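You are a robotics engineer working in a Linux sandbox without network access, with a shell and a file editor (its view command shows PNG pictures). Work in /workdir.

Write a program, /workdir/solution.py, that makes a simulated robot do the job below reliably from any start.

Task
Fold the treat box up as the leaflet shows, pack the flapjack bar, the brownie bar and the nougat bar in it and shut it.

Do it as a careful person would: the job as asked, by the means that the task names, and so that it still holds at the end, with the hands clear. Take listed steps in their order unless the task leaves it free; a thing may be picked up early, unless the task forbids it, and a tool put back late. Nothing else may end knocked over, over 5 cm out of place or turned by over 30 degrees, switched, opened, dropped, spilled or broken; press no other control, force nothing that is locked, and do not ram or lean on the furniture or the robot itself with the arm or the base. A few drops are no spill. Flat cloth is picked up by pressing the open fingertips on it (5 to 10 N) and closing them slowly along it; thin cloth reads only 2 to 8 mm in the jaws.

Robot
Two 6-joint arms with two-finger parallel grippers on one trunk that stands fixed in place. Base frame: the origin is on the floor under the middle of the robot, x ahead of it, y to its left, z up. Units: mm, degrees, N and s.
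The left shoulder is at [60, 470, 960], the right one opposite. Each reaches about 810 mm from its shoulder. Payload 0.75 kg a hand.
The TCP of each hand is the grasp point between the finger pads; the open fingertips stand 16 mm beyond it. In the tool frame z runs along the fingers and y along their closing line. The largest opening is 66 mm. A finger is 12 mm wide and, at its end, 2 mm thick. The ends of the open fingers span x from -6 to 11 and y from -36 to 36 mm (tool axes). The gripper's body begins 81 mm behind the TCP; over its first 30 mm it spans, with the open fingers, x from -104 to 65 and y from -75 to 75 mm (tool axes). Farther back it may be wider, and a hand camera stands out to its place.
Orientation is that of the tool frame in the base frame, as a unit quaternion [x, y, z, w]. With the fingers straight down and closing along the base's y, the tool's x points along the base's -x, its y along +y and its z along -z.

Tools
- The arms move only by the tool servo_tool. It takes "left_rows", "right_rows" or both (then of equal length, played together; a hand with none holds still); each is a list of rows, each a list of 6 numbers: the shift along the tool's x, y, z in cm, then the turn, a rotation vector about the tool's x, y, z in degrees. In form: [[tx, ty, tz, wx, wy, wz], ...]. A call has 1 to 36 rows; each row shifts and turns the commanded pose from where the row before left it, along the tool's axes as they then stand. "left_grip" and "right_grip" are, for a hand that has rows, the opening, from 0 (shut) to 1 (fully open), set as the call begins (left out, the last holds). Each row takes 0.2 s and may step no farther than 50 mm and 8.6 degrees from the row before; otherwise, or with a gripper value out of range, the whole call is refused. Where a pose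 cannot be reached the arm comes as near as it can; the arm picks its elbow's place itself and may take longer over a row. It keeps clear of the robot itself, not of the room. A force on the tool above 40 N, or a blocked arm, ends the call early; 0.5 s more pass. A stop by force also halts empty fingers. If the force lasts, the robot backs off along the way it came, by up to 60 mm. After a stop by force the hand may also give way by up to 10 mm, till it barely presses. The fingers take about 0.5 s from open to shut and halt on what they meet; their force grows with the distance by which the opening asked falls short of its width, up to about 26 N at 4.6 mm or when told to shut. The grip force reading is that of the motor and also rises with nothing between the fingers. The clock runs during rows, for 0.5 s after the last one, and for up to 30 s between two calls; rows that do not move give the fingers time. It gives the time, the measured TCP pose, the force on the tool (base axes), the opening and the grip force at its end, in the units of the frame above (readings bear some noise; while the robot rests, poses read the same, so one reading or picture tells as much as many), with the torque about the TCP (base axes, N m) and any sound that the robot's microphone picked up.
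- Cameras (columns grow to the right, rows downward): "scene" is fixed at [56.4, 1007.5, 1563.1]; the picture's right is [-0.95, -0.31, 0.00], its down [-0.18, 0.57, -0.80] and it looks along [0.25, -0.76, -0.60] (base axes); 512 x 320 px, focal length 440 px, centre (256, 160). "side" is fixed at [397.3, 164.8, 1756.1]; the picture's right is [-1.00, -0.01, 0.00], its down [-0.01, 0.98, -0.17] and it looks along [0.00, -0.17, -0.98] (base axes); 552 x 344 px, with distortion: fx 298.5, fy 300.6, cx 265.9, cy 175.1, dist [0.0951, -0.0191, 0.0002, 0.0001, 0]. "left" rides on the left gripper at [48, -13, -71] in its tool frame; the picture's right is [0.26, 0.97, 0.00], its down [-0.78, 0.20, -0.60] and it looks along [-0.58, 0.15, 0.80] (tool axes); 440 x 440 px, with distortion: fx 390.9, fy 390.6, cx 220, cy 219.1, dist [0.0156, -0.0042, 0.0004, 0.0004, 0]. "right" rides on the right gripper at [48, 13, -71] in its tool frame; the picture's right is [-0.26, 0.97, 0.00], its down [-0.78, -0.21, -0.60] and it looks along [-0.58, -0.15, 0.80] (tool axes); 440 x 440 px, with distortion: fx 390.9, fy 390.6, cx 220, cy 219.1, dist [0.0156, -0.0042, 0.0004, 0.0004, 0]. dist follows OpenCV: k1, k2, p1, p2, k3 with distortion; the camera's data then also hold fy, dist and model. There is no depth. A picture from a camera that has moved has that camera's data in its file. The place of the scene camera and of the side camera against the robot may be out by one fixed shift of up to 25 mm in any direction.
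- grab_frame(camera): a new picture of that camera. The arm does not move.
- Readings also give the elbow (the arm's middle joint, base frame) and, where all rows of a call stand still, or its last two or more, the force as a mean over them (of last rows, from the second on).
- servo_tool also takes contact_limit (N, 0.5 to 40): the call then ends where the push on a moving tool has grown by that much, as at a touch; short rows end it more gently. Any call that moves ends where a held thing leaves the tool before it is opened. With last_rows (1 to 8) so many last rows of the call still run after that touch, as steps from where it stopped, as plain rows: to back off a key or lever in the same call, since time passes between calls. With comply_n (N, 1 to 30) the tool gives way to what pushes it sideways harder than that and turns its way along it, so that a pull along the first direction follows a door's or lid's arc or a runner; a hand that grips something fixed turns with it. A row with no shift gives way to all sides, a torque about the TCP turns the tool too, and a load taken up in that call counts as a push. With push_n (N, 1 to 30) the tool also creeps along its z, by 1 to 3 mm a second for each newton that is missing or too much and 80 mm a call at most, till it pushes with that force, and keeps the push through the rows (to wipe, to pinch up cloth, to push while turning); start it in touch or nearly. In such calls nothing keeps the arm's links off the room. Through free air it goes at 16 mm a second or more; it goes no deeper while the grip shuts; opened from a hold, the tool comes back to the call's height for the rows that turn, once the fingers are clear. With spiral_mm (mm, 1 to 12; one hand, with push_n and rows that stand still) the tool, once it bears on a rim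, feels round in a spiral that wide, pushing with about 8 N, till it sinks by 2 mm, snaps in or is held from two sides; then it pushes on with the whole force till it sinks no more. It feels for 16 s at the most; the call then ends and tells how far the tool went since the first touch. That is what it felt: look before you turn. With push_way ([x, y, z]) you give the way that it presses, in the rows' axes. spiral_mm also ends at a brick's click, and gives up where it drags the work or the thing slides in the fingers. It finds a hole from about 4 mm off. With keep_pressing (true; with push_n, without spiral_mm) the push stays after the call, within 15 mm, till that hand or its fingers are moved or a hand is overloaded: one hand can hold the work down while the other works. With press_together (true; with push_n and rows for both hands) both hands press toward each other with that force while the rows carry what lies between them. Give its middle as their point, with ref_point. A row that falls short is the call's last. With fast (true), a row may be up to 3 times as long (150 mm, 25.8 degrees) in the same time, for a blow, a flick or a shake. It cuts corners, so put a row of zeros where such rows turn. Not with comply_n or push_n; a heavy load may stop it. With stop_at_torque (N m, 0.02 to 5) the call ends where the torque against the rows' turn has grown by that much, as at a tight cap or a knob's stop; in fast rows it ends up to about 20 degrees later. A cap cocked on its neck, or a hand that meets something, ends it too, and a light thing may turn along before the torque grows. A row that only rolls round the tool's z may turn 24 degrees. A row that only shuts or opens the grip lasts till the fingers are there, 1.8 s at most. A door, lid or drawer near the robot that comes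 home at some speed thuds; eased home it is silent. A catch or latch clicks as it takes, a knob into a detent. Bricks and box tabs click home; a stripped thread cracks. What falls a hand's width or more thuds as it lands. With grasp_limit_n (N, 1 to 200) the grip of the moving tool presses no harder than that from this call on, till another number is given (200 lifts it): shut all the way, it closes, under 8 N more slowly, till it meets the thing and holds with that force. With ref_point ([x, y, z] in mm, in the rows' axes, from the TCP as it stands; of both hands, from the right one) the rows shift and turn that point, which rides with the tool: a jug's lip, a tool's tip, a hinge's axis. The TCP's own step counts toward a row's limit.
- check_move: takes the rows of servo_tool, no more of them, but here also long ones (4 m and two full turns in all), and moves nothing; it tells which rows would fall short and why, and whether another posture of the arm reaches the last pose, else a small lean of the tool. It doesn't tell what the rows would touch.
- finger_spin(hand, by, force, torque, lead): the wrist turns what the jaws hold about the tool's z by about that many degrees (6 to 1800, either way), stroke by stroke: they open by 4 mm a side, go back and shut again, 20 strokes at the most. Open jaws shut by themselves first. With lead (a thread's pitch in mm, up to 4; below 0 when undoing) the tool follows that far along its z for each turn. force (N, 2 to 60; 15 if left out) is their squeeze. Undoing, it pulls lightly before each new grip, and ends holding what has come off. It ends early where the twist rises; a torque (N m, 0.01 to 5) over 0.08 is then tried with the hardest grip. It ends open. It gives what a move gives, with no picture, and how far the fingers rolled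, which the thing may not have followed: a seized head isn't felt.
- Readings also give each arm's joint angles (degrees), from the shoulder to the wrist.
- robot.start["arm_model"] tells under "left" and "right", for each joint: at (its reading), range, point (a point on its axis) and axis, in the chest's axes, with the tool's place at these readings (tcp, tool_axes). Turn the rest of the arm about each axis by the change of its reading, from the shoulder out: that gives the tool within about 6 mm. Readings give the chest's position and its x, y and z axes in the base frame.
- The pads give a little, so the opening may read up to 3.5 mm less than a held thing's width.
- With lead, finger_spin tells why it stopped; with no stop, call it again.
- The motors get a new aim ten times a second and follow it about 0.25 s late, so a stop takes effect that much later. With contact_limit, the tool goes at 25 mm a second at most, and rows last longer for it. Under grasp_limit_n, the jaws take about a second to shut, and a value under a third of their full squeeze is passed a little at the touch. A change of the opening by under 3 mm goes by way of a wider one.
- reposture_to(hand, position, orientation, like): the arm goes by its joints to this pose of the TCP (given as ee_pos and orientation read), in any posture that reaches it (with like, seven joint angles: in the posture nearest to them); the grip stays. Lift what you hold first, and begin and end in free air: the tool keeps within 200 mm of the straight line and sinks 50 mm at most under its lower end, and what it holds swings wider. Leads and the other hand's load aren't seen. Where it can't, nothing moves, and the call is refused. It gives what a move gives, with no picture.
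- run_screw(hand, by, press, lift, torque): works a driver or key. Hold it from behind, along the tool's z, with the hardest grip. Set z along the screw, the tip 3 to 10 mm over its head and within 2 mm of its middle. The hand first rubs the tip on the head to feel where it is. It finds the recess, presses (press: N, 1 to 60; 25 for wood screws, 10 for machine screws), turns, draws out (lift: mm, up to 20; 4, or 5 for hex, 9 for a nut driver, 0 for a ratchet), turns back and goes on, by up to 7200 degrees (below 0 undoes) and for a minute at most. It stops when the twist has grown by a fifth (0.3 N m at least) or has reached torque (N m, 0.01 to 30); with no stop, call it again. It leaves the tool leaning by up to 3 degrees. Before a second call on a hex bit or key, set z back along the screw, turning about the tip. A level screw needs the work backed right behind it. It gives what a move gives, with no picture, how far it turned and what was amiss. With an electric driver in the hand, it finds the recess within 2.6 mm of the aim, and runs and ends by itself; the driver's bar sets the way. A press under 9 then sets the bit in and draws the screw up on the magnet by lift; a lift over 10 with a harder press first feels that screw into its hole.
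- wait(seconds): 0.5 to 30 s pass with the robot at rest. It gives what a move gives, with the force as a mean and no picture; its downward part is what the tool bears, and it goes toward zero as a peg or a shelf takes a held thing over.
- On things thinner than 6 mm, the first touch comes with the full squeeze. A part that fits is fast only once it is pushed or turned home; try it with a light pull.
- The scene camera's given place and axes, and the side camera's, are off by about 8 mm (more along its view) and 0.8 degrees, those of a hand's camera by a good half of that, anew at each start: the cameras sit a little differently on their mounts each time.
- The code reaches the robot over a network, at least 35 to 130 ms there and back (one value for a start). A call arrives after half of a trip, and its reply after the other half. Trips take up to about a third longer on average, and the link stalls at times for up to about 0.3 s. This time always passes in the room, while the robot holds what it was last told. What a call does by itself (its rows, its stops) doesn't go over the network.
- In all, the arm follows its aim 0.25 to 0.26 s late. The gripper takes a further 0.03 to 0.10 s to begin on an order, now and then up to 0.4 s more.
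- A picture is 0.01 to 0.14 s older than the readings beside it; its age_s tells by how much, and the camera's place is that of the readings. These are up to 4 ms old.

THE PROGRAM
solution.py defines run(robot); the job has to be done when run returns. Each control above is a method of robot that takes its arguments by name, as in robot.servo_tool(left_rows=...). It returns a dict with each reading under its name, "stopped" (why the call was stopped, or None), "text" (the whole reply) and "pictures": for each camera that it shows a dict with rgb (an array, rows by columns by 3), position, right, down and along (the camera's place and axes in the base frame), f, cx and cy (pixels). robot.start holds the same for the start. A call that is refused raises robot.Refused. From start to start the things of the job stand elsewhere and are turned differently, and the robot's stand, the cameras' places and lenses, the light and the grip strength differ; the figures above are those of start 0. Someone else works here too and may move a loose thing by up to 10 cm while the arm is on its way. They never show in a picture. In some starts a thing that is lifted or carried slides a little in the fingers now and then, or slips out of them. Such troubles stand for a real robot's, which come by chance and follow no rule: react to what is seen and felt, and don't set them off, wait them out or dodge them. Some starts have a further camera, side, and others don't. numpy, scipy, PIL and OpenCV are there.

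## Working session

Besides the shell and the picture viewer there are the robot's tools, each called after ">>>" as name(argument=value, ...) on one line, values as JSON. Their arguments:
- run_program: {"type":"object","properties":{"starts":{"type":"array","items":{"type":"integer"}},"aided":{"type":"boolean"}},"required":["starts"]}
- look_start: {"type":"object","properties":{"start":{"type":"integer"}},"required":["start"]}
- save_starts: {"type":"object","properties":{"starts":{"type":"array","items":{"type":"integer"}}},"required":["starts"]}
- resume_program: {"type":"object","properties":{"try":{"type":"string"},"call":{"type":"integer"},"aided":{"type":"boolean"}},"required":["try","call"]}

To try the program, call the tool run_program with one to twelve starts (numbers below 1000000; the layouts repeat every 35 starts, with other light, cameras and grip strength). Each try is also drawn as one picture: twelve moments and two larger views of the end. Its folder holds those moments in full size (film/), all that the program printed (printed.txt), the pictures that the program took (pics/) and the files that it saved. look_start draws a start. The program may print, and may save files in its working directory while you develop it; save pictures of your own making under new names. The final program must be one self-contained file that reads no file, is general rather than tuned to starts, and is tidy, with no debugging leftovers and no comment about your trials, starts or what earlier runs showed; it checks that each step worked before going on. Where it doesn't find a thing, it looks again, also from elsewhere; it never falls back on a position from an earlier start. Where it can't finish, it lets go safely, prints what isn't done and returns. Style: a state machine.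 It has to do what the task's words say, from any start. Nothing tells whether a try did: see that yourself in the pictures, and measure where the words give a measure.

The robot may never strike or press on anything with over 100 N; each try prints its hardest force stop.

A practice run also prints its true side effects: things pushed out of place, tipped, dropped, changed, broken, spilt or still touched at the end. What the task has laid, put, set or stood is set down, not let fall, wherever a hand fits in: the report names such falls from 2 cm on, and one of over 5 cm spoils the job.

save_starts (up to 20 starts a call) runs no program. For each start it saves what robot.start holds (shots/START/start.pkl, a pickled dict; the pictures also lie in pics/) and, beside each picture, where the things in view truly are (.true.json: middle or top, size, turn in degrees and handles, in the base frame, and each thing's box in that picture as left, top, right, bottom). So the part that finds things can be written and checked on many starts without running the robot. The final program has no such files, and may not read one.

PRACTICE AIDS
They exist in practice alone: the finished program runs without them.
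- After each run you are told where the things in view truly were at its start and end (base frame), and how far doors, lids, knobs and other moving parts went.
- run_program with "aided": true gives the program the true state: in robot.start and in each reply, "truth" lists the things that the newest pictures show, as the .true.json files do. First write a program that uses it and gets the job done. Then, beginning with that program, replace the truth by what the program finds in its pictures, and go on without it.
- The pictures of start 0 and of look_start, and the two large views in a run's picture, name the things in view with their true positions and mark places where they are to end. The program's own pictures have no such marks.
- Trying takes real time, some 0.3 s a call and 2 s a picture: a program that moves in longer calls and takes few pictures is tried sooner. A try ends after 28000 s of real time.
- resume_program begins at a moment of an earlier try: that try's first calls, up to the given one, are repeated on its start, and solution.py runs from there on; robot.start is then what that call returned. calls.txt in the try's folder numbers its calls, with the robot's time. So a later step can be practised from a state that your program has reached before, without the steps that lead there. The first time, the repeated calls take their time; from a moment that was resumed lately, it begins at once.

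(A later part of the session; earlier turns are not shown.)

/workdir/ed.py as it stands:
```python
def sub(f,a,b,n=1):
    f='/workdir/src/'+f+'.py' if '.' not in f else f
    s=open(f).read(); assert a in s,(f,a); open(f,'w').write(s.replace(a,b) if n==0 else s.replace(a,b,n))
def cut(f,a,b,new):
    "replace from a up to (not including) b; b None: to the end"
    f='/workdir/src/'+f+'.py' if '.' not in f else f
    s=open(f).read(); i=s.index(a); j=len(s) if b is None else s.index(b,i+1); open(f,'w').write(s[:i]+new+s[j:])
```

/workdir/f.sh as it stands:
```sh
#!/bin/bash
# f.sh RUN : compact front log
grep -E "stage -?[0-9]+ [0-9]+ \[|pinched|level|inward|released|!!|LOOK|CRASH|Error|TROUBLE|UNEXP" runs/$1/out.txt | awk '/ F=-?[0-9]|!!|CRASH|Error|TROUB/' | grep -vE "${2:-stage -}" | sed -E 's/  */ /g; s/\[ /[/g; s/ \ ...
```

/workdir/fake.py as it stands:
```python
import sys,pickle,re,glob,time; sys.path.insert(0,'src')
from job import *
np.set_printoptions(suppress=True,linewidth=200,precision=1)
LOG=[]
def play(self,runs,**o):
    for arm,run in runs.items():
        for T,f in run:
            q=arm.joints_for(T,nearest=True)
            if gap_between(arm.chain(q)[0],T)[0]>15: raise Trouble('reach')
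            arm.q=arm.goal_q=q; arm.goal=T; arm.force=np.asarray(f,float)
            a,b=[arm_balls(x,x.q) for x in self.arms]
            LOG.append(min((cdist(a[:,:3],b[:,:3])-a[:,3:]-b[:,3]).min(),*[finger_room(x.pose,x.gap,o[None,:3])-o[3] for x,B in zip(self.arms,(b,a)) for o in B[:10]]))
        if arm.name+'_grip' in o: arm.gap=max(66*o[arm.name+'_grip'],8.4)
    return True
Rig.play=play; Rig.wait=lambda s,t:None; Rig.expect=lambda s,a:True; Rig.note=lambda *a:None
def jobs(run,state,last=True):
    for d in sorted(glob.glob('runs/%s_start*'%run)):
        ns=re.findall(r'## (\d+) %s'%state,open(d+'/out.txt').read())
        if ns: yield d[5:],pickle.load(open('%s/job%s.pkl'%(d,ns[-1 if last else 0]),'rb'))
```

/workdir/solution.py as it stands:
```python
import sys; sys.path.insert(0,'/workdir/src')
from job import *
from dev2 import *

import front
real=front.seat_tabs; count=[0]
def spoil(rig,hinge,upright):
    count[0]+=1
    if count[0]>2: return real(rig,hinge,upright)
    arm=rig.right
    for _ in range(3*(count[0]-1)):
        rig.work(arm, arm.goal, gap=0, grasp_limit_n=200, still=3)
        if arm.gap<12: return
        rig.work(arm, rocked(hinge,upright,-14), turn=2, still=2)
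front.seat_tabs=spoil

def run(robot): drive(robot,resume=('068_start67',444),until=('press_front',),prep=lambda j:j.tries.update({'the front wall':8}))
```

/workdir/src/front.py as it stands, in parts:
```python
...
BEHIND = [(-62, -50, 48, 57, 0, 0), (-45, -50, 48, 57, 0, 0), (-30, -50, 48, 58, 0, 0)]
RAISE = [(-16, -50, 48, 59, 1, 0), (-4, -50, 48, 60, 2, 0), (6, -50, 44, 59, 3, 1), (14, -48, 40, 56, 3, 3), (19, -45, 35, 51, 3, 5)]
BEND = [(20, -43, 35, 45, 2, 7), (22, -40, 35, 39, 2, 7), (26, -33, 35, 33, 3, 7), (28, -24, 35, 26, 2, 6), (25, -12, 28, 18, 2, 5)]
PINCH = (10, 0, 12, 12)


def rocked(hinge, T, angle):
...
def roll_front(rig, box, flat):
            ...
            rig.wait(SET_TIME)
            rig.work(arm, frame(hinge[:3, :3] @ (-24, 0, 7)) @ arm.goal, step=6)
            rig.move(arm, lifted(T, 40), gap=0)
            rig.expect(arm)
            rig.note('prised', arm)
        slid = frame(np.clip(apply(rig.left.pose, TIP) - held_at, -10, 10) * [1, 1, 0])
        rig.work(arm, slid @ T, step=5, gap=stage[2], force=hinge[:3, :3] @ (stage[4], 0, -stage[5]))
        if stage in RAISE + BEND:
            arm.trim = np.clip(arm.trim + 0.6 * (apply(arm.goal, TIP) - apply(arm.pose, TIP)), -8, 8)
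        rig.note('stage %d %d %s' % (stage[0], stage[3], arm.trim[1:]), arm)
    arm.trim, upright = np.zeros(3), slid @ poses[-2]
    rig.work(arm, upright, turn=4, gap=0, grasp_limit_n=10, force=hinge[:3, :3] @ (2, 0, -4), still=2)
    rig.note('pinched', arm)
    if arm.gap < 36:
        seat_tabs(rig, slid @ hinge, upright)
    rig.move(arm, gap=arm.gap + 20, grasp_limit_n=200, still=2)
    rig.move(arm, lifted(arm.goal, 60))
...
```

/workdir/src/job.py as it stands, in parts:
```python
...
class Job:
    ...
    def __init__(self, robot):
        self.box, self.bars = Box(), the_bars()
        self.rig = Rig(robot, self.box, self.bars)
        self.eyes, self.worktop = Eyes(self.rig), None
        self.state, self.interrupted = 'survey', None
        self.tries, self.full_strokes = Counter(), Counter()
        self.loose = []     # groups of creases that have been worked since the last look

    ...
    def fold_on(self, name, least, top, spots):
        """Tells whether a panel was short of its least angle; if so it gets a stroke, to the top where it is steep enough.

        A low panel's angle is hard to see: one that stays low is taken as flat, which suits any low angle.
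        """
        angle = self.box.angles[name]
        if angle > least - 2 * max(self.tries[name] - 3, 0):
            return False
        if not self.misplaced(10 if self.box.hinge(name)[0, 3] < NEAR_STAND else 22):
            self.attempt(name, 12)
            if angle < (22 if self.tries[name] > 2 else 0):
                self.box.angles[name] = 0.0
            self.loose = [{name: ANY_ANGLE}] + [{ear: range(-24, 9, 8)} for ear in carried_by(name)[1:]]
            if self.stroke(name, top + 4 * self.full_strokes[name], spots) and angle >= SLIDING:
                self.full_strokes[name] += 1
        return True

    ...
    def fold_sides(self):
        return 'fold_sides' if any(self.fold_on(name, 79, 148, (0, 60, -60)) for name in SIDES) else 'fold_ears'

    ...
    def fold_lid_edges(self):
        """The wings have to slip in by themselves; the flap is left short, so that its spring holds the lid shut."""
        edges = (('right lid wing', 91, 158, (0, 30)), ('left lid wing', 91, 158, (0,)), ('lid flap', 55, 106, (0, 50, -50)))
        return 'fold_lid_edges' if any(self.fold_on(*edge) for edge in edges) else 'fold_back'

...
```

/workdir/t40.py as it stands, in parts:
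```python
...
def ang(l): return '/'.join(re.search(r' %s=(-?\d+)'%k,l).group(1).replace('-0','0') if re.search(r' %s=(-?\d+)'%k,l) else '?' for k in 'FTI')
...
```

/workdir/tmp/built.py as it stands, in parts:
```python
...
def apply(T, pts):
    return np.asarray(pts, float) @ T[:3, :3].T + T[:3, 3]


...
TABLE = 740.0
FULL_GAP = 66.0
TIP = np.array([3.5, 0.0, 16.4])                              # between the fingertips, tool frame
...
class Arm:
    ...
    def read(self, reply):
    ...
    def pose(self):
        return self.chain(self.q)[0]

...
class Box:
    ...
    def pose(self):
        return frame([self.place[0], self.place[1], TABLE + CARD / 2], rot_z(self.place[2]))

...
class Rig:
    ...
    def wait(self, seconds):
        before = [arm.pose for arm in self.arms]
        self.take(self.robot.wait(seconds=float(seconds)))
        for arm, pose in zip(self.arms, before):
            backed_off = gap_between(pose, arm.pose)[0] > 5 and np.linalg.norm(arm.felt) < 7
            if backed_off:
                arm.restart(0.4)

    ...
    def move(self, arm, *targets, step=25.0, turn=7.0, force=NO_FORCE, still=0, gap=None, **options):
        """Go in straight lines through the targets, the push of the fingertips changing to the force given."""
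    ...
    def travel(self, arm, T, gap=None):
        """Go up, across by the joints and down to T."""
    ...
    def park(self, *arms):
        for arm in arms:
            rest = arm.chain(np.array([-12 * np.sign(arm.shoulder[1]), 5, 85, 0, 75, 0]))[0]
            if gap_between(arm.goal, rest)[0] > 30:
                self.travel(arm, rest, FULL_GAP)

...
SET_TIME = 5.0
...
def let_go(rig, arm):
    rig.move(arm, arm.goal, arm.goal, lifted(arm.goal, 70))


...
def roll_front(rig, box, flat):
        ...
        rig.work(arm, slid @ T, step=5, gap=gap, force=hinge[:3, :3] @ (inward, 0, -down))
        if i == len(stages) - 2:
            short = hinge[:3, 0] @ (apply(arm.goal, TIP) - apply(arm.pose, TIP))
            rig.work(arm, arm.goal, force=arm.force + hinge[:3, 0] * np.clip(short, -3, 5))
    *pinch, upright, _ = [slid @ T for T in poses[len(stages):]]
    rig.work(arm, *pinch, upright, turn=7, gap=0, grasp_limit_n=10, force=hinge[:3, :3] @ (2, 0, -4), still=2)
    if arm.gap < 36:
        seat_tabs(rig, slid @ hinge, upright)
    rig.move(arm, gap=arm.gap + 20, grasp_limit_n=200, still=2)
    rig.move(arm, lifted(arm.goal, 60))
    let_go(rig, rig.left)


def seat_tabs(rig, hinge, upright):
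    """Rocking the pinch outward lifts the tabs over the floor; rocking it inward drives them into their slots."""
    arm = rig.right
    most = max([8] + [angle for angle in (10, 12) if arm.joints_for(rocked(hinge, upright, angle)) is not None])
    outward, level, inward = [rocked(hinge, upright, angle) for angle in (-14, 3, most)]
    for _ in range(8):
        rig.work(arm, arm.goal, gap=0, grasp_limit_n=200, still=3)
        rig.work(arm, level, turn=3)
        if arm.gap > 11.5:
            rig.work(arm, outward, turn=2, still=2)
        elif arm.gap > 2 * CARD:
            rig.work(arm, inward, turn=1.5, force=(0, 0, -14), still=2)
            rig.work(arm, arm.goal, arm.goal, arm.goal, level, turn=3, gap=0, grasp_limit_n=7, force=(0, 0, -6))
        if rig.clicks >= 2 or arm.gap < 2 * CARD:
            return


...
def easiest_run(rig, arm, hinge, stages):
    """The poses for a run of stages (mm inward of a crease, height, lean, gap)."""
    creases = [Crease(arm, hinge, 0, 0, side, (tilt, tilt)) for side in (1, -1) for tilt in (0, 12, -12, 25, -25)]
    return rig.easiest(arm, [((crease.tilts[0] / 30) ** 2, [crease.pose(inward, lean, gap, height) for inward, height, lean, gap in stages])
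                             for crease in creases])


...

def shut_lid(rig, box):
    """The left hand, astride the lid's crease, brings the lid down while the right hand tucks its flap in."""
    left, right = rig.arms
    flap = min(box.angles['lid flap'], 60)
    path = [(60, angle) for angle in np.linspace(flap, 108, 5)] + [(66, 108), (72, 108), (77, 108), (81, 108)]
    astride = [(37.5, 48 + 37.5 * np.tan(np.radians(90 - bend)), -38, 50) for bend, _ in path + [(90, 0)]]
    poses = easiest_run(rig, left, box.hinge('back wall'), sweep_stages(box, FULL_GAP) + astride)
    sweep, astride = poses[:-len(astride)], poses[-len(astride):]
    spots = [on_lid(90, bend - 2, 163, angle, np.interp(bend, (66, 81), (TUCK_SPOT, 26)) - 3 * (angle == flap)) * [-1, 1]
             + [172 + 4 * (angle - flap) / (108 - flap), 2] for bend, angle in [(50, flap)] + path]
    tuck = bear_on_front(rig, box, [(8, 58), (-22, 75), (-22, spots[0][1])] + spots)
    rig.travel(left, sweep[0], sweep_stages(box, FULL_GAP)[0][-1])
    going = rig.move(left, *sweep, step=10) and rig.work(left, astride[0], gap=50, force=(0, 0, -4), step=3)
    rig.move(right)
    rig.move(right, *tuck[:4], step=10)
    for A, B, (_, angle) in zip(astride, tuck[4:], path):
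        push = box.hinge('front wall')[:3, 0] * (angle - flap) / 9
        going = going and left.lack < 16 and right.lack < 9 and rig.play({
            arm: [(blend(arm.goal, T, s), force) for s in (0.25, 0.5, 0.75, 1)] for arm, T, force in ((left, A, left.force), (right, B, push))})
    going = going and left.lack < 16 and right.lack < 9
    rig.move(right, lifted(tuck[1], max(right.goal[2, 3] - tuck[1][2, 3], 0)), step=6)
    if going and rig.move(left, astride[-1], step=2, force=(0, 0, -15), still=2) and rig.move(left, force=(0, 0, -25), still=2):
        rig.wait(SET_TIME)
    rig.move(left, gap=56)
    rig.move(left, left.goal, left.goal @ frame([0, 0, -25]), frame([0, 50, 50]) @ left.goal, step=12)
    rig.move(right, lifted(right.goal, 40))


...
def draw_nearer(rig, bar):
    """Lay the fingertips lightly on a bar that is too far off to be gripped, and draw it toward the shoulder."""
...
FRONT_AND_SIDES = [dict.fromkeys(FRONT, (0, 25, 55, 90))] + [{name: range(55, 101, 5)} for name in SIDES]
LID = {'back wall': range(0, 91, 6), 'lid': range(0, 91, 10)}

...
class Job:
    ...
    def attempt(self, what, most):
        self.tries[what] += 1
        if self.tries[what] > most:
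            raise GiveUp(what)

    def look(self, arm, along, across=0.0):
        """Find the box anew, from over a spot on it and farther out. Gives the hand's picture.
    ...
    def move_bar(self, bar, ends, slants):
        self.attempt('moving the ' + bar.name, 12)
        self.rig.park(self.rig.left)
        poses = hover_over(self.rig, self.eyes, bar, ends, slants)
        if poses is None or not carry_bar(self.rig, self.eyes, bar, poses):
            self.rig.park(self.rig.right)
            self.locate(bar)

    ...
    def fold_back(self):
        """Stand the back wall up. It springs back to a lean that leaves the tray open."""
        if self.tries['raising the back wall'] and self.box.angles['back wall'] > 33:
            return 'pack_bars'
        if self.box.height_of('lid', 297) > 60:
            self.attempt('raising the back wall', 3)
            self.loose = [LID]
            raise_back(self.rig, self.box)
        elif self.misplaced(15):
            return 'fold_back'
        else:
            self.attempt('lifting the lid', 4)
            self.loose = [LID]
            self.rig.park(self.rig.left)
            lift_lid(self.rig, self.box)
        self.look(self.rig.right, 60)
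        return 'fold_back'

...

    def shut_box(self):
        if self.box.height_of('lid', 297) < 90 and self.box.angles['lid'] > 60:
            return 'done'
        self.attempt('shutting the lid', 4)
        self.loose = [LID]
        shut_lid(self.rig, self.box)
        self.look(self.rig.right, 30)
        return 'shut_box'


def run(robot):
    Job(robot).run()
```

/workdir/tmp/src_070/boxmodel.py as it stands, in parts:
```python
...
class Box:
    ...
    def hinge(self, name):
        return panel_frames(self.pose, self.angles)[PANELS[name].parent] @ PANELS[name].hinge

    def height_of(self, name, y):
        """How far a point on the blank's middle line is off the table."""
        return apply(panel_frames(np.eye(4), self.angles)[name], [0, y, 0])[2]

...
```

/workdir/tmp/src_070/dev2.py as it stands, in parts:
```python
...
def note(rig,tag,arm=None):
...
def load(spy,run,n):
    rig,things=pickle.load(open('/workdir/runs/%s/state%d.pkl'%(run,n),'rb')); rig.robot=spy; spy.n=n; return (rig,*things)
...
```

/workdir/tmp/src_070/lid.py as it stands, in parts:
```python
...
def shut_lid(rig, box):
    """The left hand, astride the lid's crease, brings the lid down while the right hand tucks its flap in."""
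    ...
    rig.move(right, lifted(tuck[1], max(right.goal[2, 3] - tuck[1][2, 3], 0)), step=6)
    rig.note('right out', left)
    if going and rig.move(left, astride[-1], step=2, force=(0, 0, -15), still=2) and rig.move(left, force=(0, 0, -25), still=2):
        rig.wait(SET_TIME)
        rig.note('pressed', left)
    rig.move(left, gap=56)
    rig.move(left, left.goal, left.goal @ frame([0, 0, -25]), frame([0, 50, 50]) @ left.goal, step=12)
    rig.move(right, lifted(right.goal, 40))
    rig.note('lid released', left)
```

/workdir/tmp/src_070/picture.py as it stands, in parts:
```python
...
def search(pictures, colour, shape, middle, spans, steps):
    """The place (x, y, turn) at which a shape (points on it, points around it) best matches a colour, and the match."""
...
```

```bash
cd /workdir && cat > t46.py <<'E'
import re,glob,sys
for run in sys.argv[1:]:
  for d in sorted(glob.glob('runs/%s_start*'%run)):
    o=[];st=None;L=R='?';ears=0
    for l in open(d+'/out.txt'):
        if l.startswith('##'):
            n=l.split()[2]
            if n in('fold_ears','square_sides') and o[-1:]!=['%s/%s'%(L,R)]: o+=['|']*(st!=n)+['%s/%s'%(L,R)]
            elif n=='square_sides' and st!=n: o.append('|')
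            if st=='close_front': break
            st=n
        m=re.search(r' L=(\d+)',l); L=m.group(1) if m else L
        m=re.search(r' R=(\d+)',l); R=m.group(1) if m else R
        if st=='close_front' and 'stage 54' in l: u=l[l.find('LF='):].strip()
    if o: print(d[-2:],*o,u)
E
python3 t46.py 068 069; sed -n 76,102p src/ears.py; sed -n 1,40p src/boxmodel.py
```

```text
22 | 80/84 71/84 71/75 72/75 | 72/85 80/85 LF=84 RF=89 F=-0 T=14 I=-2
35 | 83/83 74/83 74/75 74/74 | 74/84 84/84 LF=84 RF=89 F=-0 T=14 I=-2
37 | 85/83 76/83 76/76 76/73 | 76/85 86/84 LF=98 RF=98 F=91 T=70 I=22
39 | 81/82 75/82 75/73 74/73 | 74/83 83/83 LF=98 RF=98 F=91 T=70 I=22
40 | 81/83 72/83 72/75 73/75 73/74 | 73/84 82/84 82/83 LF=98 RF=98 F=91 T=70 I=22
45 | 84/81 76/81 76/74 75/74 75/73 | 75/83 85/83 LF=97 RF=99 F=91 T=83 I=10
46 | 82/84 74/84 74/76 74/77 | 74/85 83/85 LF=98 RF=98 F=91 T=74 I=19
47 | 81/85 73/85 73/76 74/76 74/74 | 74/86 82/86 LF=104 RF=97 F=91 T=82 I=11
49 | 82/82 74/82 74/74 73/74 | 73/83 82/83 LF=94 RF=94 F=90 T=86 I=13
63 | 82/82 74/82 74/74 74/73 | 74/83 82/83 LF=103 RF=100 F=91 T=74 I=17
66 | 78/82 73/82 73/74 73/72 | 73/83 82/83 LF=100 RF=100 F=90 T=76 I=22
67 | 80/80 72/80 72/72 72/71 | 72/81 80/81 LF=106 RF=104 F=92 T=56 I=30
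22 | 81/84 73/84 73/76 | 73/86 82/86 82/85 LF=99 RF=98 F=91 T=82 I=12
36 | 82/85 73/85 73/76 73/75 | 73/86 82/86 LF=94 RF=94 F=91 T=91 I=16
44 | 84/85 76/85 76/77 | 76/86 85/86 LF=106 RF=107 F=3 T=158 I=8
49 | 85/82 77/82 77/74 | 77/83 86/83 LF=106 RF=105 F=2 T=158 I=9
54 | 82/83 74/83 74/75 74/74 | 74/84 84/84 LF=106 RF=106 F=2 T=157 I=10
63 | 81/84 73/84 73/76 | 73/85 82/85 LF=94 RF=95 F=91 T=87 I=13
    T = tip_pose(spot, R)
    corners = np.concatenate([finger_corners(side, 0, back) for back in (0, 30) for side in (1, -1)])
    ahead = (apply(T, corners) - spot) @ face[:3, 2]
    return frame(-face[:3, 2] * (clear + ahead.max())) @ T, ahead.argmax() < len(corners) / 2


def fold_ear(rig, box, name, top):
    """Sweep an ear inward, beyond where it is to stay. The holding hand keeps the side from tipping in."""
    worker = rig.right if 'front' in name else rig.left
    hinge, angle = box.hinge(name), min(box.angles[name], -3)
    x, y = np.sign(PANELS[name].hinge[:2, 3])
    ways = []
    for swing, lean, roll in product((-35, -10, 15, 40), (15, 28, 40), (0, 45, -45, 90, -90, 135, -135, 180)):
        R = leaning(box.place[2] - y * (90 - x * swing), lean, roll)
        poses, low = zip(*[ear_pose(hinge, a, R) for a in np.linspace(angle, top, 13)])
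        ways.append(((lean / 80) ** 2 + abs(roll) / 2000 + 0.15 * low[-4:].count(False), [ear_pose(hinge, angle, R, 9)[0], *poses]))
    poses, hold = choose_pair(rig, box, worker, ways, [(44.5 * x, -y * far) for far in (30, 50, 10, 68)],
                              as_balls(box.raised_points()), swings=(0,), clear=-20)
    hold_down(rig, rig.other(worker), hold)
    rig.travel(worker, lifted(poses[0], 42), 0)
    if rig.move(worker, *poses, step=8):
        rig.wait(SET_TIME)
        rig.note('ear held', worker)
        rig.move(worker, *poses[:max(int(12 * (springs_back_to(top) - 20 - angle) / (top - angle)), 0) or None:-1])
    rig.move(worker, lifted(worker.goal, 60))
    let_go(rig, rig.other(worker))
    rig.note('ear released', worker)
from motion import *

# ---------------------------------------------------------------- the box
# Box frame: origin in the middle of the base's card, x toward the right side, y toward the lid.

CARD = 3.0


def mirrored(outline):
    return [(-x, y) for x, y in outline[::-1]]


def both_halves(half):
    return half + mirrored(half)


def box_panels():
    """For each panel of the flat blank: its parent, its hinge (x toward the parent) and its outline."""
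    panels = {'base': (None, (0, 0), 0, both_halves([(96.5, -86.6), (96.5, 86.6)])),
              'front wall': ('base', (0, -86.6), 90, both_halves([(98, -134.6), (98, -86.6)])),
              'wall top': ('front wall', (0, -134.6), 90, both_halves([(93.7, -141.4), (93.7, -134.6)])),
              'inner wall': ('wall top', (0, -141.4), 90, both_halves(
                  [(35.3, -187.5), (37, -190.5), (69, -190.5), (70.7, -187.5), (90.7, -187.5), (93.3, -141.4)])),
              'back wall': ('base', (0, 86.6), -90, both_halves([(96.5, 86.6), (96.5, 134.7)])),
              'lid': ('back wall', (0, 134.7), -90, both_halves([(91.9, 134.7), (91.9, 297.7)])),
              'lid flap': ('lid', (0, 297.7), -90, both_halves([(88, 297.7), (77, 337.5)]))}
    for hand, s in (('right', 1), ('left', -1)):
        for name, parent, (x, y), heading, outline in (
                ('side', 'base', (96.5, 0), 90 + 90 * s, [(96.5, -84), (144.7, -84), (144.7, 84), (96.5, 84)]),
                ('front ear', hand + ' side', (121.2, -83.2), 90,
                 [(99.7, -143.2), (132.7, -143.2), (142.7, -123.2), (142.7, -83.2), (99.7, -83.2)]),
                ('back ear', hand + ' side', (121.2, 83.2), -90,
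                 [(99.7, 83.2), (142.7, 83.2), (142.7, 118.3), (132.7, 138.3), (99.7, 138.3)]),
                ('lid wing', 'lid', (91.9, 230), 90 + 90 * s,
                 [(91.9, 141), (98.5, 142.5), (110, 149.5), (122, 166), (132, 186), (132, 275), (91.9, 291)])):
            panels[hand + ' ' + name] = (parent, (s * x, y), heading, outline if s > 0 else mirrored(outline))
    return {name: Panel(parent, frame([*hinge, 0], rot_z(heading)), np.c_[np.array(outline, float), np.zeros(len(outline))])
            for name, (parent, hinge, heading, outline) in panels.items()}
```

```bash
cd /workdir && cat > e.py <<'E'
from ed import *
cut('front','RAISE = [','PINCH =','''RAISE = [(-17, -50, 48, 61, 1, 0), (-5, -50, 48, 64, 2, 0), (7, -50, 48, 66, 3, 0), (17, -50, 48, 66, 4, 0), (24, -50, 48, 66, 5, 0),
         (28, -50, 48, 63, 5, 1)]
BEND = [(30, -46, 45, 56, 4, 4), (32, -41, 45, 48, 3, 7), (31, -35, 41, 40, 2, 7), (29, -28, 36, 31, 2, 6), (26, -18, 30, 22, 2, 5)]
''')
sub('front',"arm.pose, TIP)), -8, 8)","arm.pose, TIP)), -5, 5)")
sub('job',"if angle > least - 2 * max(self.tries[name] - 3, 0):","if angle > least - 2 * (self.full_strokes[name] + max(self.tries[name] - 7, 0)):")
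sub('job',"self.fold_on(name, 79, 148, (0, 60, -60))","self.fold_on(name, 88, 146, (0, 60, -60))")
sub('job',"('lid flap', 55, 106,","('lid flap', 56, 106,")
E
PYTHONPATH=. python3 e.py
```

```text
(no output)
```

>>> resume_program(try="068_start67", call=444, aided=true)

```text
start 67: the program ran to its end; ended at 1142 s after 127 calls; force stops 0; side effects: none; picture: runs/074_start67/film.png
truly, at the start (base frame, mm): treat box middle [386.0, 168.0, 741.0], turned 3.0 degrees; flapjack bar middle [358.0, -123.0, 750.0], turned 159.0 degrees; treat box inside top [386.0, 170.0, 743.0], turned 3.0 degrees; brownie bar middle [534.0, -185.0, 750.0], turned 59.0 degrees; nougat bar middle [524.0, -75.0, 749.0], turned -160.0 degrees; treat box inner wall middle [394.0, 4.0, 741.0], turned to -0.0 degrees (shut 90.0, open 0.0); treat box wall top middle [393.0, 30.0, 741.0], turned to -0.0 degrees (shut 90.0, open 0.0); treat box left front ear middle [271.0, 50.0, 741.0], turned to -0.0 degrees (shut 90.0, open 0.0); treat box front wall middle [391.0, 58.0, 741.0], turned to -0.0 degrees (shut 90.0, open 0.0); treat box left side middle [266.0, 162.0, 741.0], turned to 0.0 degrees (shut 90.0, open 0.0); treat box left back ear middle [260.0, 273.0, 741.0], turned to 0.0 degrees (shut 90.0, open 0.0); treat box back wall middle [381.0, 279.0, 741.0], turned to -0.0 degrees (shut 90.0, open 0.0); treat box right front ear middle [512.0, 62.0, 741.0], turned to -0.0 degrees (shut 90.0, open 0.0); treat box right side middle [507.0, 174.0, 741.0], turned to 0.0 degrees (shut 90.0, open 0.0); treat box right back ear middle [501.0, 284.0, 741.0], turned to 0.0 degrees (shut 90.0, open 0.0); treat box left lid wing middle [265.0, 382.0, 741.0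], turned to 0.0 degrees (shut 90.0, open 0.0)
truly, at the end (base frame, mm): treat box middle [407.0, 69.0, 741.0], turned 0.0 degrees; flapjack bar middle [317.0, -177.0, 750.0], turned 165.0 degrees; treat box inside top [407.0, 71.0, 743.0], turned 0.0 degrees; brownie bar middle [534.0, -185.0, 750.0], turned 59.0 degrees; nougat bar middle [643.0, -177.0, 749.0], turned -136.0 degrees; treat box wall top middle [407.0, -14.0, 790.0], turned to 79.3 degrees (shut 90.0, open 0.0); treat box inner wall middle [407.0, -11.0, 767.0], turned to 99.7 degrees (shut 90.0, open 0.0); treat box front wall middle [407.0, -18.0, 766.0], turned to 89.5 degrees (shut 90.0, open 0.0); treat box left front ear middle [339.0, -14.0, 766.0], turned to 89.6 degrees (shut 90.0, open 0.0); treat box right front ear middle [474.0, -15.0, 766.0], turned to 89.6 degrees (shut 90.0, open 0.0); treat box left side middle [310.0, 70.0, 766.0], turned to 88.8 degrees (shut 90.0, open 0.0); treat box right side middle [504.0, 68.0, 766.0], turned to 88.8 degrees (shut 90.0, open 0.0); treat box left back ear middle [338.0, 154.0, 766.0], turned to 87.0 degrees (shut 90.0, open 0.0); treat box right back ear middle [478.0, 153.0, 766.0], turned to 86.9 degrees (shut 90.0, open 0.0); treat box lid flap middle [409.0, 386.0, 742.0], turned to 0.3 degrees (shut 90.0, open 0.0); treat box right lid wing middle [519.0, 288.0, 742.0], turned to 0.5 degrees (shut 90.0, open 0.0)
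truly, parts that move: treat box inner wall turns from 90 (shut) to 0 (open) degrees: -0 at the start, -0 to 109.9 on the way, 99.7 at the end; treat box wall top turns from 90 (shut) to 0 (open) degrees: -0 at the start, -0 to 97.4 on the way, 79.3 at the end; treat box left front ear turns from 90 (shut) to 0 (open) degrees: -0 at the start, -0 to 103.1 on the way, 89.6 at the end; treat box front wall turns from 90 (shut) to 0 (open) degrees: -0 at the start, -0 to 91.9 on the way, 89.5 at the end; treat box left side turns from 90 (shut) to 0 (open) degrees: 0 at the start, 0 to 90 on the way, 88.8 at the end; treat box left back ear turns from 90 (shut) to 0 (open) degrees: 0 at the start, 0 to 87.6 on the way, 87 at the end; treat box back wall turns from 90 (shut) to 0 (open) degrees: -0 at the start, -0.9 to 13.7 on the way, 0 at the end; treat box right front ear turns from 90 (shut) to 0 (open) degrees: -0 at the start, -0 to 103.1 on the way, 89.6 at the end
```

```bash
cd /workdir; ./f.sh $(ls runs | tail -1) | head -75
```

```text
469 7 66 [-0.9 -2.6] e [0.5 1. ] g 47.5/0 86 89 F=68/64/7
470 17 66 [-2.2 -3.4] e [2.1 1.3] g 47.5/0 87 89 F=79/60/6
471 24 66 [-3.1 -4.1] e [1.6 1.2] g 47.8/0 93 92 F=85/57/6
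472 28 63 [-3.8 -5. ] e [1.2 3.3] g 48.0/1 99 98 F=91/52/5
473 30 56 [-4. -5.] e [0.3 1.6] g 45.4/2 103 103 F=92/58/11
474 32 48 [-3.8 -5. ] e [-0.4 2.2] g 45.4/2 103 103 F=92/54/34
 !! 475 ['stopped in row 1 (right hand): the held thing left the tool
 !! 476 ['stopped in row 3 (right hand): the held thing left the tool
476 31 40 [0. 0.] e [0. 0.] g 41.8/1 97 98 F=91/60/29
 !! 477 ['stopped in row 3 (right hand): the held thing left the tool
 !! 478 ['stopped in row 1 (right hand): the held thing left the tool
479 29 31 [-0.2 -0.1] e [0.4 0.2] g 36.2/2 91 91 F=89/92/36
480 26 22 [-1. -0.7] e [1.3 1. ] g 28.8/3 90 90 F=88/97/44
481 pinched e [5.5 2.2] g 21.1/9 90 90 F=89/97/61
484 front released e [-0.1 -4.8] g 42.5/9 tilt9 89 89 F=78/52/74
488 LOOK [386 67 0] [0.1 -0.4 0. ] L=81/81 R=81/82 LB=87/82 F=51/58/53/-3/39/89 0.83
505 LOOK [405 70 0] [-0.2 0.5 0.1] F=50/64/53/-3/39/81 0.79
516 7 66 [-2. -0.7] e [0.6 -0.1] g 48.0/0 86 89 F=58/53/39
517 17 66 [-1.9 -0.9] e [-0.2 0.2] g 48.2/0 86 89 F=70/53/39
518 24 66 [-2. -1.6] e [0.2 1.2] g 48.2/0 93 89 F=83/50/38
519 28 63 [-0.4 0.1] e [-2.7 -2.8] g 48.2/2 94 89 F=83/50/38
520 30 56 [0.9 2.6] e [-2.1 -4.3] g 43.2/2 98 95 F=89/49/44
521 32 48 [1.6 3.4] e [-1.2 -1.2] g 48.5/3 98 96 F=87/53/48
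522 31 40 [2.4 4.2] e [-1.2 -1.4] g 38.9/1 94 94 F=90/63/54
523 29 31 [2.7 4.8] e [-0.6 -1. ] g 36.0/1 89 89 F=87/73/58
524 26 22 [3. 5.] e [-0.5 -0.2] g 32.4/2 89 89 F=87/80/62
525 pinched e [3.1 0.5] g 19.4/8 90 90 F=89/88/75
534 front released e [-1.4 0.2] g 32.9/0 86 86 F=51/51/60
539 LOOK [405 71 0] [0.2 -0.3 0. ] L=82/83 R=82/83 F=51/51/51/43/60/68 0.87
551 7 66 [-2.3 -0.2] e [0.6 -0.5] g 48.0/0 86 87 F=56/50/59
552 17 66 [-2. -0.5] e [-0.5 0.5] g 48.0/0 91 91 F=69/47/58
553 24 66 [-2. -0.8] e [-0. 0.6] g 48.2/1 98 97 F=81/44/56
554 28 63 [-0.5 1. ] e [-2.5 -3. ] g 48.2/1 97 96 F=82/44/56
555 30 56 [1.5 2.6] e [-3.2 -2.8] g 45.6/1 97 97 F=83/44/55
556 32 48 [2.6 5. ] e [-1.9 -6.2] g 43.4/2 91 93 F=82/48/68
557 31 40 [3.4 5. ] e [-1.3 -3.6] g 41.3/1 89 89 F=85/54/70
558 29 31 [3.5 5. ] e [-0.2 -2.4] g 34.6/2 89 89 F=87/58/77
559 26 22 [3.1 5. ] e [0.8 -1.6] g 29.3/5 89 89 F=88/64/83
560 pinched e [1.3 -1.3] g 12.7/8 90 90 F=89/71/103
562 level e [-0.4 -1.5] g 8.4/32 90 90 F=90/73/107
 !! 563 ['heard: click, click']
563 inward e [-1.9 -2.6] g 11.8/34 90 90 F=91/80/100
567 front released e [0.8 -0.8] g 29.3/0 90 90 F=90/79/100
571 LOOK [405 73 0] [0.5 -0.1 0. ] L=89/89 R=89/90 90/84 F=90/89/79/84/100/30 0.87
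```

```bash
cd /workdir && cat > e.py <<'E'
from ed import *
sub('front',"rig.move(arm, gap=arm.gap + 20, grasp_limit_n=200, still=2)","rig.move(arm, gap=30 if arm.gap < PINCHED else FULL_GAP, grasp_limit_n=200, still=2)")
sub('front',"if arm.gap > 11.5:","if arm.gap > PINCHED:")
sub('front',"PINCH = (10, 0, 12, 12)\n","PINCH = (10, 0, 12, 12)\nPINCHED = 11.5              # mm of opening under which the two walls lie together\n")
sub('job',"if self.tries['raising the back wall'] and self.box.angles['back wall'] > 33:","if self.tries['raising the back wall'] and self.box.height_of('lid', 297) > 110:")
sub('job',"""            self.attempt('raising the back wall', 3)
            self.loose = [LID]
""","""            self.attempt('raising the back wall', 5)
            self.loose = [BACK]
""")
sub('job',"""            self.attempt('lifting the lid', 4)
            self.loose = [LID]
""","""            self.attempt('lifting the lid', 5)
            self.loose = [BACK]
""")
sub('job',"""        self.look(self.rig.right, 60)
""","""        self.rig.park(self.rig.left)
        self.look(self.rig.right, 90)
""")
sub('job',"LID = {'back wall': range(0, 91, 6), 'lid': range(0, 91, 10)}","BACK = {'back wall': range(0, 91, 6), 'lid': (0,)}\nLID = {**BACK, 'lid': range(0, 91, 10)}")
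cut('job','    def shut_box','def run(robot)','''    def shut_box(self):
        """A lid whose flap is not in springs open; one that stays ajar only needs pressing."""
        ajar = self.box.height_of('lid', 297) - 48 if self.box.angles['lid'] > 60 else np.inf
        if ajar < 8:
            return 'done'
        self.attempt('shutting the lid', 6)
        self.loose = [LID]
        if ajar < 36:
            press_lid(self.rig, self.box)
        else:
            shut_lid(self.rig, self.box)
        self.rig.park(self.rig.left)
        self.look(self.rig.right, 30)
        return 'shut_box'


''')
open('src/lid.py','a').write('''

def press_lid(rig, box):
    arm = rig.right
    above, down = easiest_run(rig, arm, box.hinge('front wall'), [(70, height, -25, 50) for height in (95, 45)])
    rig.travel(arm, above, 50)
    if rig.move(arm, down, step=5) and rig.move(arm, force=(0, 0, -12)):
        rig.wait(SET_TIME)
    rig.note('lid pressed', arm)
    let_go(rig, arm)
''')
E
PYTHONPATH=. python3 e.py; python3 build.py tmp/built.py; grep -h -A1 "lid released" runs/06[68]*/out.txt | grep LOOK | cut -c1-100;  grep -h -A1 "back left" runs/068*/out.txt | grep LOOK | cut -c1-100; grep -n -A6 "def height_of" src/boxmodel.py; cat t40.py
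```

```text
unused: []
twice: set()
tmp/built.py 2054 lines, longest 155
890 LOOK [399  25   0] [-0.8 -0.9 -0.3] B=88/85 lid=94/87 flap=85/64 0.66
759 LOOK [395  14   0] [-0.6 -3.1  0.3] B=88/85 lid=95/88 flap=85/58 0.65
870 LOOK [397  22   0] [-0.   3.6  0.1] LF=90/84 B=88/94 lid=94/80 flap=85/52 0.73
785 LOOK [397  12   1] [-0.5 -2.9  0.1] T=92/76 B=88/85 lid=94/88 flap=85/59 0.70
938 LOOK [398  33   0] [-1.3  4.6 -0. ] LF=90/84 RF=90/84 F=89/84 B=88/94 lid=95/78 flap=85/53 0.59
868 LOOK [393  17   2] [0.4 1.3 0.3] B=88/89 lid=94/81 flap=86/49 0.71
879 LOOK [401  20   0] [-2.4  3.2 -0. ] T=93/79 B=88/91 lid=94/86 flap=85/67 0.84
904 LOOK [396  23   0] [ 2.7 -2.7  0.1] T=90/78 B=88/87 lid=95/92 flap=85/56 0.81
904 LOOK [403  19   0] [-0.  -2.7  0.1] T=90/83 B=88/86 lid=95/86 flap=85/59 0.68
947 LOOK [406  18   0] [-1.1 -1.6  0.1] T=91/75 B=88/87 lid=94/85 flap=86/52 0.68
958 LOOK [407  10   0] [-0.8 -0.8 -0.4] B=88/87 lid=95/87 flap=85/55 0.65
1033 LOOK [408  19   0] [-0.7 -1.5 -0.1] T=91/69 B=88/86 lid=94/86 flap=85/54 0.74
878 LOOK [409  14   0] [ 1.6 -2.9 -0. ] T=90/64 B=88/85 lid=94/91 flap=86/60 0.69
942 LOOK [393  45   0] [-2.7 -2.5  0.1] T=90/73 B=88/86 lid=94/92 flap=86/58 0.77
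894 LOOK [405  19   1] [ 0.1 -2.4 -0.1] T=91/77 B=88/86 lid=94/85 flap=86/54 0.73
833 LOOK [404  20   0] [ 0.2 -1.7  0.2] T=87/75 B=88/87 lid=95/85 flap=85/53 0.68
991 LOOK [407  20   0] [ 1.1 -0.3  0. ] LF=98/89 T=50/91 I=31/91 B=41/38 lid=0/4 0.72
805 LOOK [404  20   0] [ 0.6 -1.7 -0.1] LF=90/84 B=40/36 lid=0/5 0.85
816 LOOK [404  18   0] [ 0.  -2.5  0.1] T=88/75 B=40/32 lid=0/10 0.77
826 LOOK [408   9   0] [-0.2 -0.3 -0.2] B=40/37 lid=0/5 0.80
861 LOOK [407  19   0] [ 0.2 -2.1 -0. ] T=85/71 I=94/87 B=40/34 lid=0/7 flap=57/63 0.80
783 LOOK [410  19   0] [-0.2  0.4  0. ] LF=90/84 T=87/67 B=40/36 lid=0/6 flap=56/62 0.80
826 LOOK [396  45   0] [-0.1 -2.9 -0. ] RF=90/83 T=86/76 B=40/31 lid=0/12 0.82
840 LOOK [395  45   0] [ 0.3 -1.7  0. ] RF=90/83 T=86/74 B=42/38 lid=3/9 0.84
732 LOOK [407  25   0] [-0.1 -1.7  0.1] B=41/37 lid=3/7 0.87
793 LOOK [407  20   1] [ 1.5 -2.7  0.2] T=89/79 B=40/34 lid=0/7 0.86
734 LOOK [404  19   0] [ 0.8 -1.5  0.3] T=81/74 I=98/88 B=41/34 lid=0/6 0.86
93:    def height_of(self, name, y):
94-        """How far a point on the blank's middle line is off the table."""
95-        return apply(panel_frames(np.eye(4), self.angles)[name], [0, y, 0])[2]
96-
97-    def raised_points(self):
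98-        """Points on the panels that are off the table."""
99-        frames = panel_frames(self.pose, self.angles)
import sys,glob,re
def ang(l): return '/'.join(re.search(r' %s=(-?\d+)'%k,l).group(1).replace('-0','0') if re.search(r' %s=(-?\d+)'%k,l) else '?' for k in 'FTI')
for r in sys.argv[1].split(','):
  for f in sorted(glob.glob('runs/%s_start*/out.txt'%r)):
    L=open(f).read().split('\n'); att=[]; cur=None; st=''
    for i,l in enumerate(L):
        if l.startswith('##'): st=l.split()[2]; cur={}
        if st!='close_front': continue
        if 'stage 66' in l: cur['p']=ang(l)
        if 'prised' in l: cur['r']=ang(l)
        if 'stage 0 ' in l: cur['s']=ang(l)
        if 'stage 54' in l or 'stage 40' in l: cur['u']=ang(l)
        if 'pinched' in l: cur['pin']=ang(l)+' g'+re.search(r' g (\d+)',l).group(1)
        if ' level ' in l: cur.setdefault('lev',ang(l)); cur['n']=cur.get('n',0)+1
        if 'click' in l: cur['clk']=cur.get('clk',0)+l.count('click')
        if 'front released' in l: cur['end']=ang(l); att.append(cur)
    for k,a in enumerate(att): print(f[5:-8].replace('_start','/') if k==0 else '      ',' '.join('%s %s'%kv for kv in a.items()))
```

```bash
cd /workdir && grep -h " pressed " runs/06[68]*/out.txt | sed -E 's/  */ /g' | cut -c1-50 | tr '\n' ';'; cat > e.py <<'E'
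from ed import *
cut('job','    def shut_box','def run(robot)','''    def shut_box(self):
        """The lid is shut when the fingers have pressed it home and it is then seen to stay down."""
        down = self.box.height_of('lid', 297) < 90 and self.box.angles['lid'] > 60
        if down and self.lid_home:
            return 'done'
        self.attempt('shutting the lid', 6)
        self.loose = [LID]
        self.lid_home = (press_lid if down else shut_lid)(self.rig, self.box)
        self.rig.park(self.rig.left)
        self.look(self.rig.right, 30)
        return 'shut_box'


''')
sub('job',"        self.loose = []     # groups","        self.lid_home = False\n        self.loose = []     # groups")
sub('lid','''    """The left hand, astride the lid's crease, brings the lid down while the right hand tucks its flap in."""''','''    """The left hand, astride the lid's crease, brings the lid down while the right hand tucks its flap in.

    Tells whether the lid went home.
    """''')
sub('lid',"""    if going and rig.move(left, astride[-1], step=2, force=(0, 0, -15), still=2) and rig.move(left, force=(0, 0, -25), still=2):
        rig.wait(SET_TIME)
        rig.note('pressed', left)
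""","""    home = going and rig.move(left, astride[-1], step=2, force=(0, 0, -15), still=2) and press_home(rig, left, 25)
""")
sub('lid',"    rig.note('lid released', left)\n","    rig.note('lid released', left)\n    return home\n")
sub('lid',"def shut_lid(","""def press_home(rig, arm, force):
    \"\"\"Bear on the lid for a while. Tells whether the fingertips are down at the height of the walls.\"\"\"
    if rig.move(arm, force=(0, 0, -force), still=2):
        rig.wait(SET_TIME)
    rig.note('pressed %.1f' % (apply(arm.pose, TIP)[2] - TABLE), arm)
    return apply(arm.pose, TIP + [0, np.sign(arm.pose[2, 1]) * arm.gap / 2, 0])[2] < TABLE + 56


def shut_lid(""")
cut('lid','def press_lid',None,'''def press_lid(rig, box):
    """Press down a lid whose flap is in. Tells whether it went home."""
    arm = rig.right
    above, down = easiest_run(rig, arm, box.hinge('front wall'), [(60, height, -25, 0) for height in (95, 46)])
    rig.travel(arm, above, 0)
    home = rig.move(arm, down, step=5) and press_home(rig, arm, 10)
    let_go(rig, arm)
    return home
''')
sub('lid',"% (apply(arm.pose, TIP)[2] - TABLE)","% (apply(arm.pose, TIP + [0, np.sign(arm.pose[2, 1]) * arm.gap / 2, 0])[2] - TABLE)")
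t=open('t40.py').read()
t=t.replace("'stage 66' in l","'stage -6 55' in l").replace("'stage 0 ' in l","'stage -34 49' in l").replace("if 'stage 54' in l or 'stage 40' in l: cur['u']=ang(l)","if 'stage 32 48' in l: cur['u']=ang(l)+' ears '+'/'.join(re.findall(r'[LR]F=(\\d+)',l))\n        if 'stage -17 61' in l: cur['sides']='/'.join(re.findall(r' [LR]=(\\d+)',l))").replace("        if 'prised' in l: cur['r']=ang(l)\n","")
open('t40.py','w').write(t)
E
PYTHONPATH=. python3 e.py; python3 build.py tmp/built.py; cat > t47.py <<'E'
from fake import *
for n,j in jobs('068','shut_box',False):
    print(n,shut_lid(j.rig,j.box),end=' '); j.box.angles.update({'back wall':88,'lid':80}); j.rig.park(j.rig.left); print(press_lid(j.rig,j.box),end=';')
j=pickle.load(open('runs/068_start63/job824.pkl','rb')); draw_nearer(j.rig,j.bars[2])
E
python3 t47.py; ./go.sh "" "
import job as JJ
JJ.SLANTED=SQUARE
real=JJ.shut_lid
JJ.shut_lid=lambda rig,box: real(rig,box) and int(rig.robot.start['left_ee_pos'][0]*10)%2
"
```

```text
882 pressed e [-1.3 1.8 -2.7] g 51.5/5 F [-3 3 22];751 pressed e [ 2. 2.6 -2.9] g 52.5/6 F [ 0 1 21] ;862 pressed e [ 2.8 1.9 -3.9] g 52.9/5 F [-3 3 20];839 pressed e [ 2.2 2.2 -2.5] g 51.4/6 F [-5 3 21];777 pressed e [ 0.6 1.3 -3.8] g 51.8/5 F [-4 3 21];930 pressed e [ 1.3 2.1 -3.2] g 51.5/6 F [-1 1 20];860 pressed e [ 2.7 0.4 -3.5] g 52.2/7 F [-4 3 20];871 pressed e [ 0.5 1.9 -1.8] g 52.2/6 F [-2 2 22];896 pressed e [ 1.3 1.9 -3.2] g 52.6/6 F [-1 2 21];896 pressed e [ 1.3 0. -4.1] g 53.0/19 F [-4 3 21];939 pressed e [ 0.2 1.2 -2.9] g 51.0/7 F [-4 3 22];950 pressed e [ 2.6 4.3 -3.5] g 51.9/6 F [-3 3 21];1025 pressed e [ 2. 3.5 -3.1] g 51.8/6 F [-4 4 21];870 pressed e [ 2.6 2.5 -2.3] g 51.8/6 F [-1 2 22];934 pressed e [ 1.6 0.4 -2. ] g 52.2/6 F [-2 1 21];886 pressed e [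 4.2 3.6 -3.5] g 51.6/6 F [-2 4 20];825 pressed e [ 1.9 2.2 -3.5] g 51.4/6 F [-2 2 21];unused: []
twice: set()
tmp/built.py 2063 lines, longest 155
068_start37 True True;068_start39 True True;068_start40 True True;068_start45 True True;068_start46 True True;068_start47 True True;068_start66 True True;068_start67 True True;
```

```bash
cd /workdir; ls; cat solution.py; wc -l src/*.py; cat go.sh
```

```text
build.py
c.sh
e.py
e1.py
e2.py
e3.py
e4.py
e5.py
e6.py
e7.py
e8.py
ed.py
f.sh
fake.py
geo_avg.py
go.sh
mont.py
mosaic.py
o.sh
pics
runs
shots
solution.py
src
start0
sum.py
t1.py
t10.py
t11.py
t12.py
t13.py
t14.py
t15.py
t16.py
t17.py
t18.py
t19.py
t2.py
t20.py
t21.py
t3.py
t30.py
t31.py
t32.py
t33.py
t34.py
t35.py
t36.py
t37.py
t38.py
t4.py
t40.py
t41.py
t42.py
t43.py
t44.py
t45.py
t46.py
t47.py
t5.py
t6.py
t7.py
t8.py
t9.py
tmp
vz.py
import sys; sys.path.insert(0,'/workdir/src')
from job import *
from dev2 import *

import job as JJ
JJ.SLANTED=SQUARE
real=JJ.shut_lid
JJ.shut_lid=lambda rig,box: real(rig,box) and int(rig.robot.start['left_ee_pos'][0]*10)%2

def run(robot): drive(robot,)
   177 src/bars.py
   101 src/boxmodel.py
    34 src/dev0.py
    64 src/dev1.py
   105 src/dev2.py
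   102 src/ears.py
   186 src/edges.py
   163 src/eyes.py
   147 src/fold.py
    99 src/front.py
   305 src/job.py
   121 src/kin.py
   117 src/lid.py
   172 src/motion.py
   155 src/picture.py
   187 src/rig.py
    86 src/worktop.py
  2321 total
#!/bin/bash
# go.sh "drive-args"
cat > /workdir/solution.py <<F
import sys; sys.path.insert(0,'/workdir/src')
from job import *
from dev2 import *
$2
def run(robot): drive(robot,$1)
F
```

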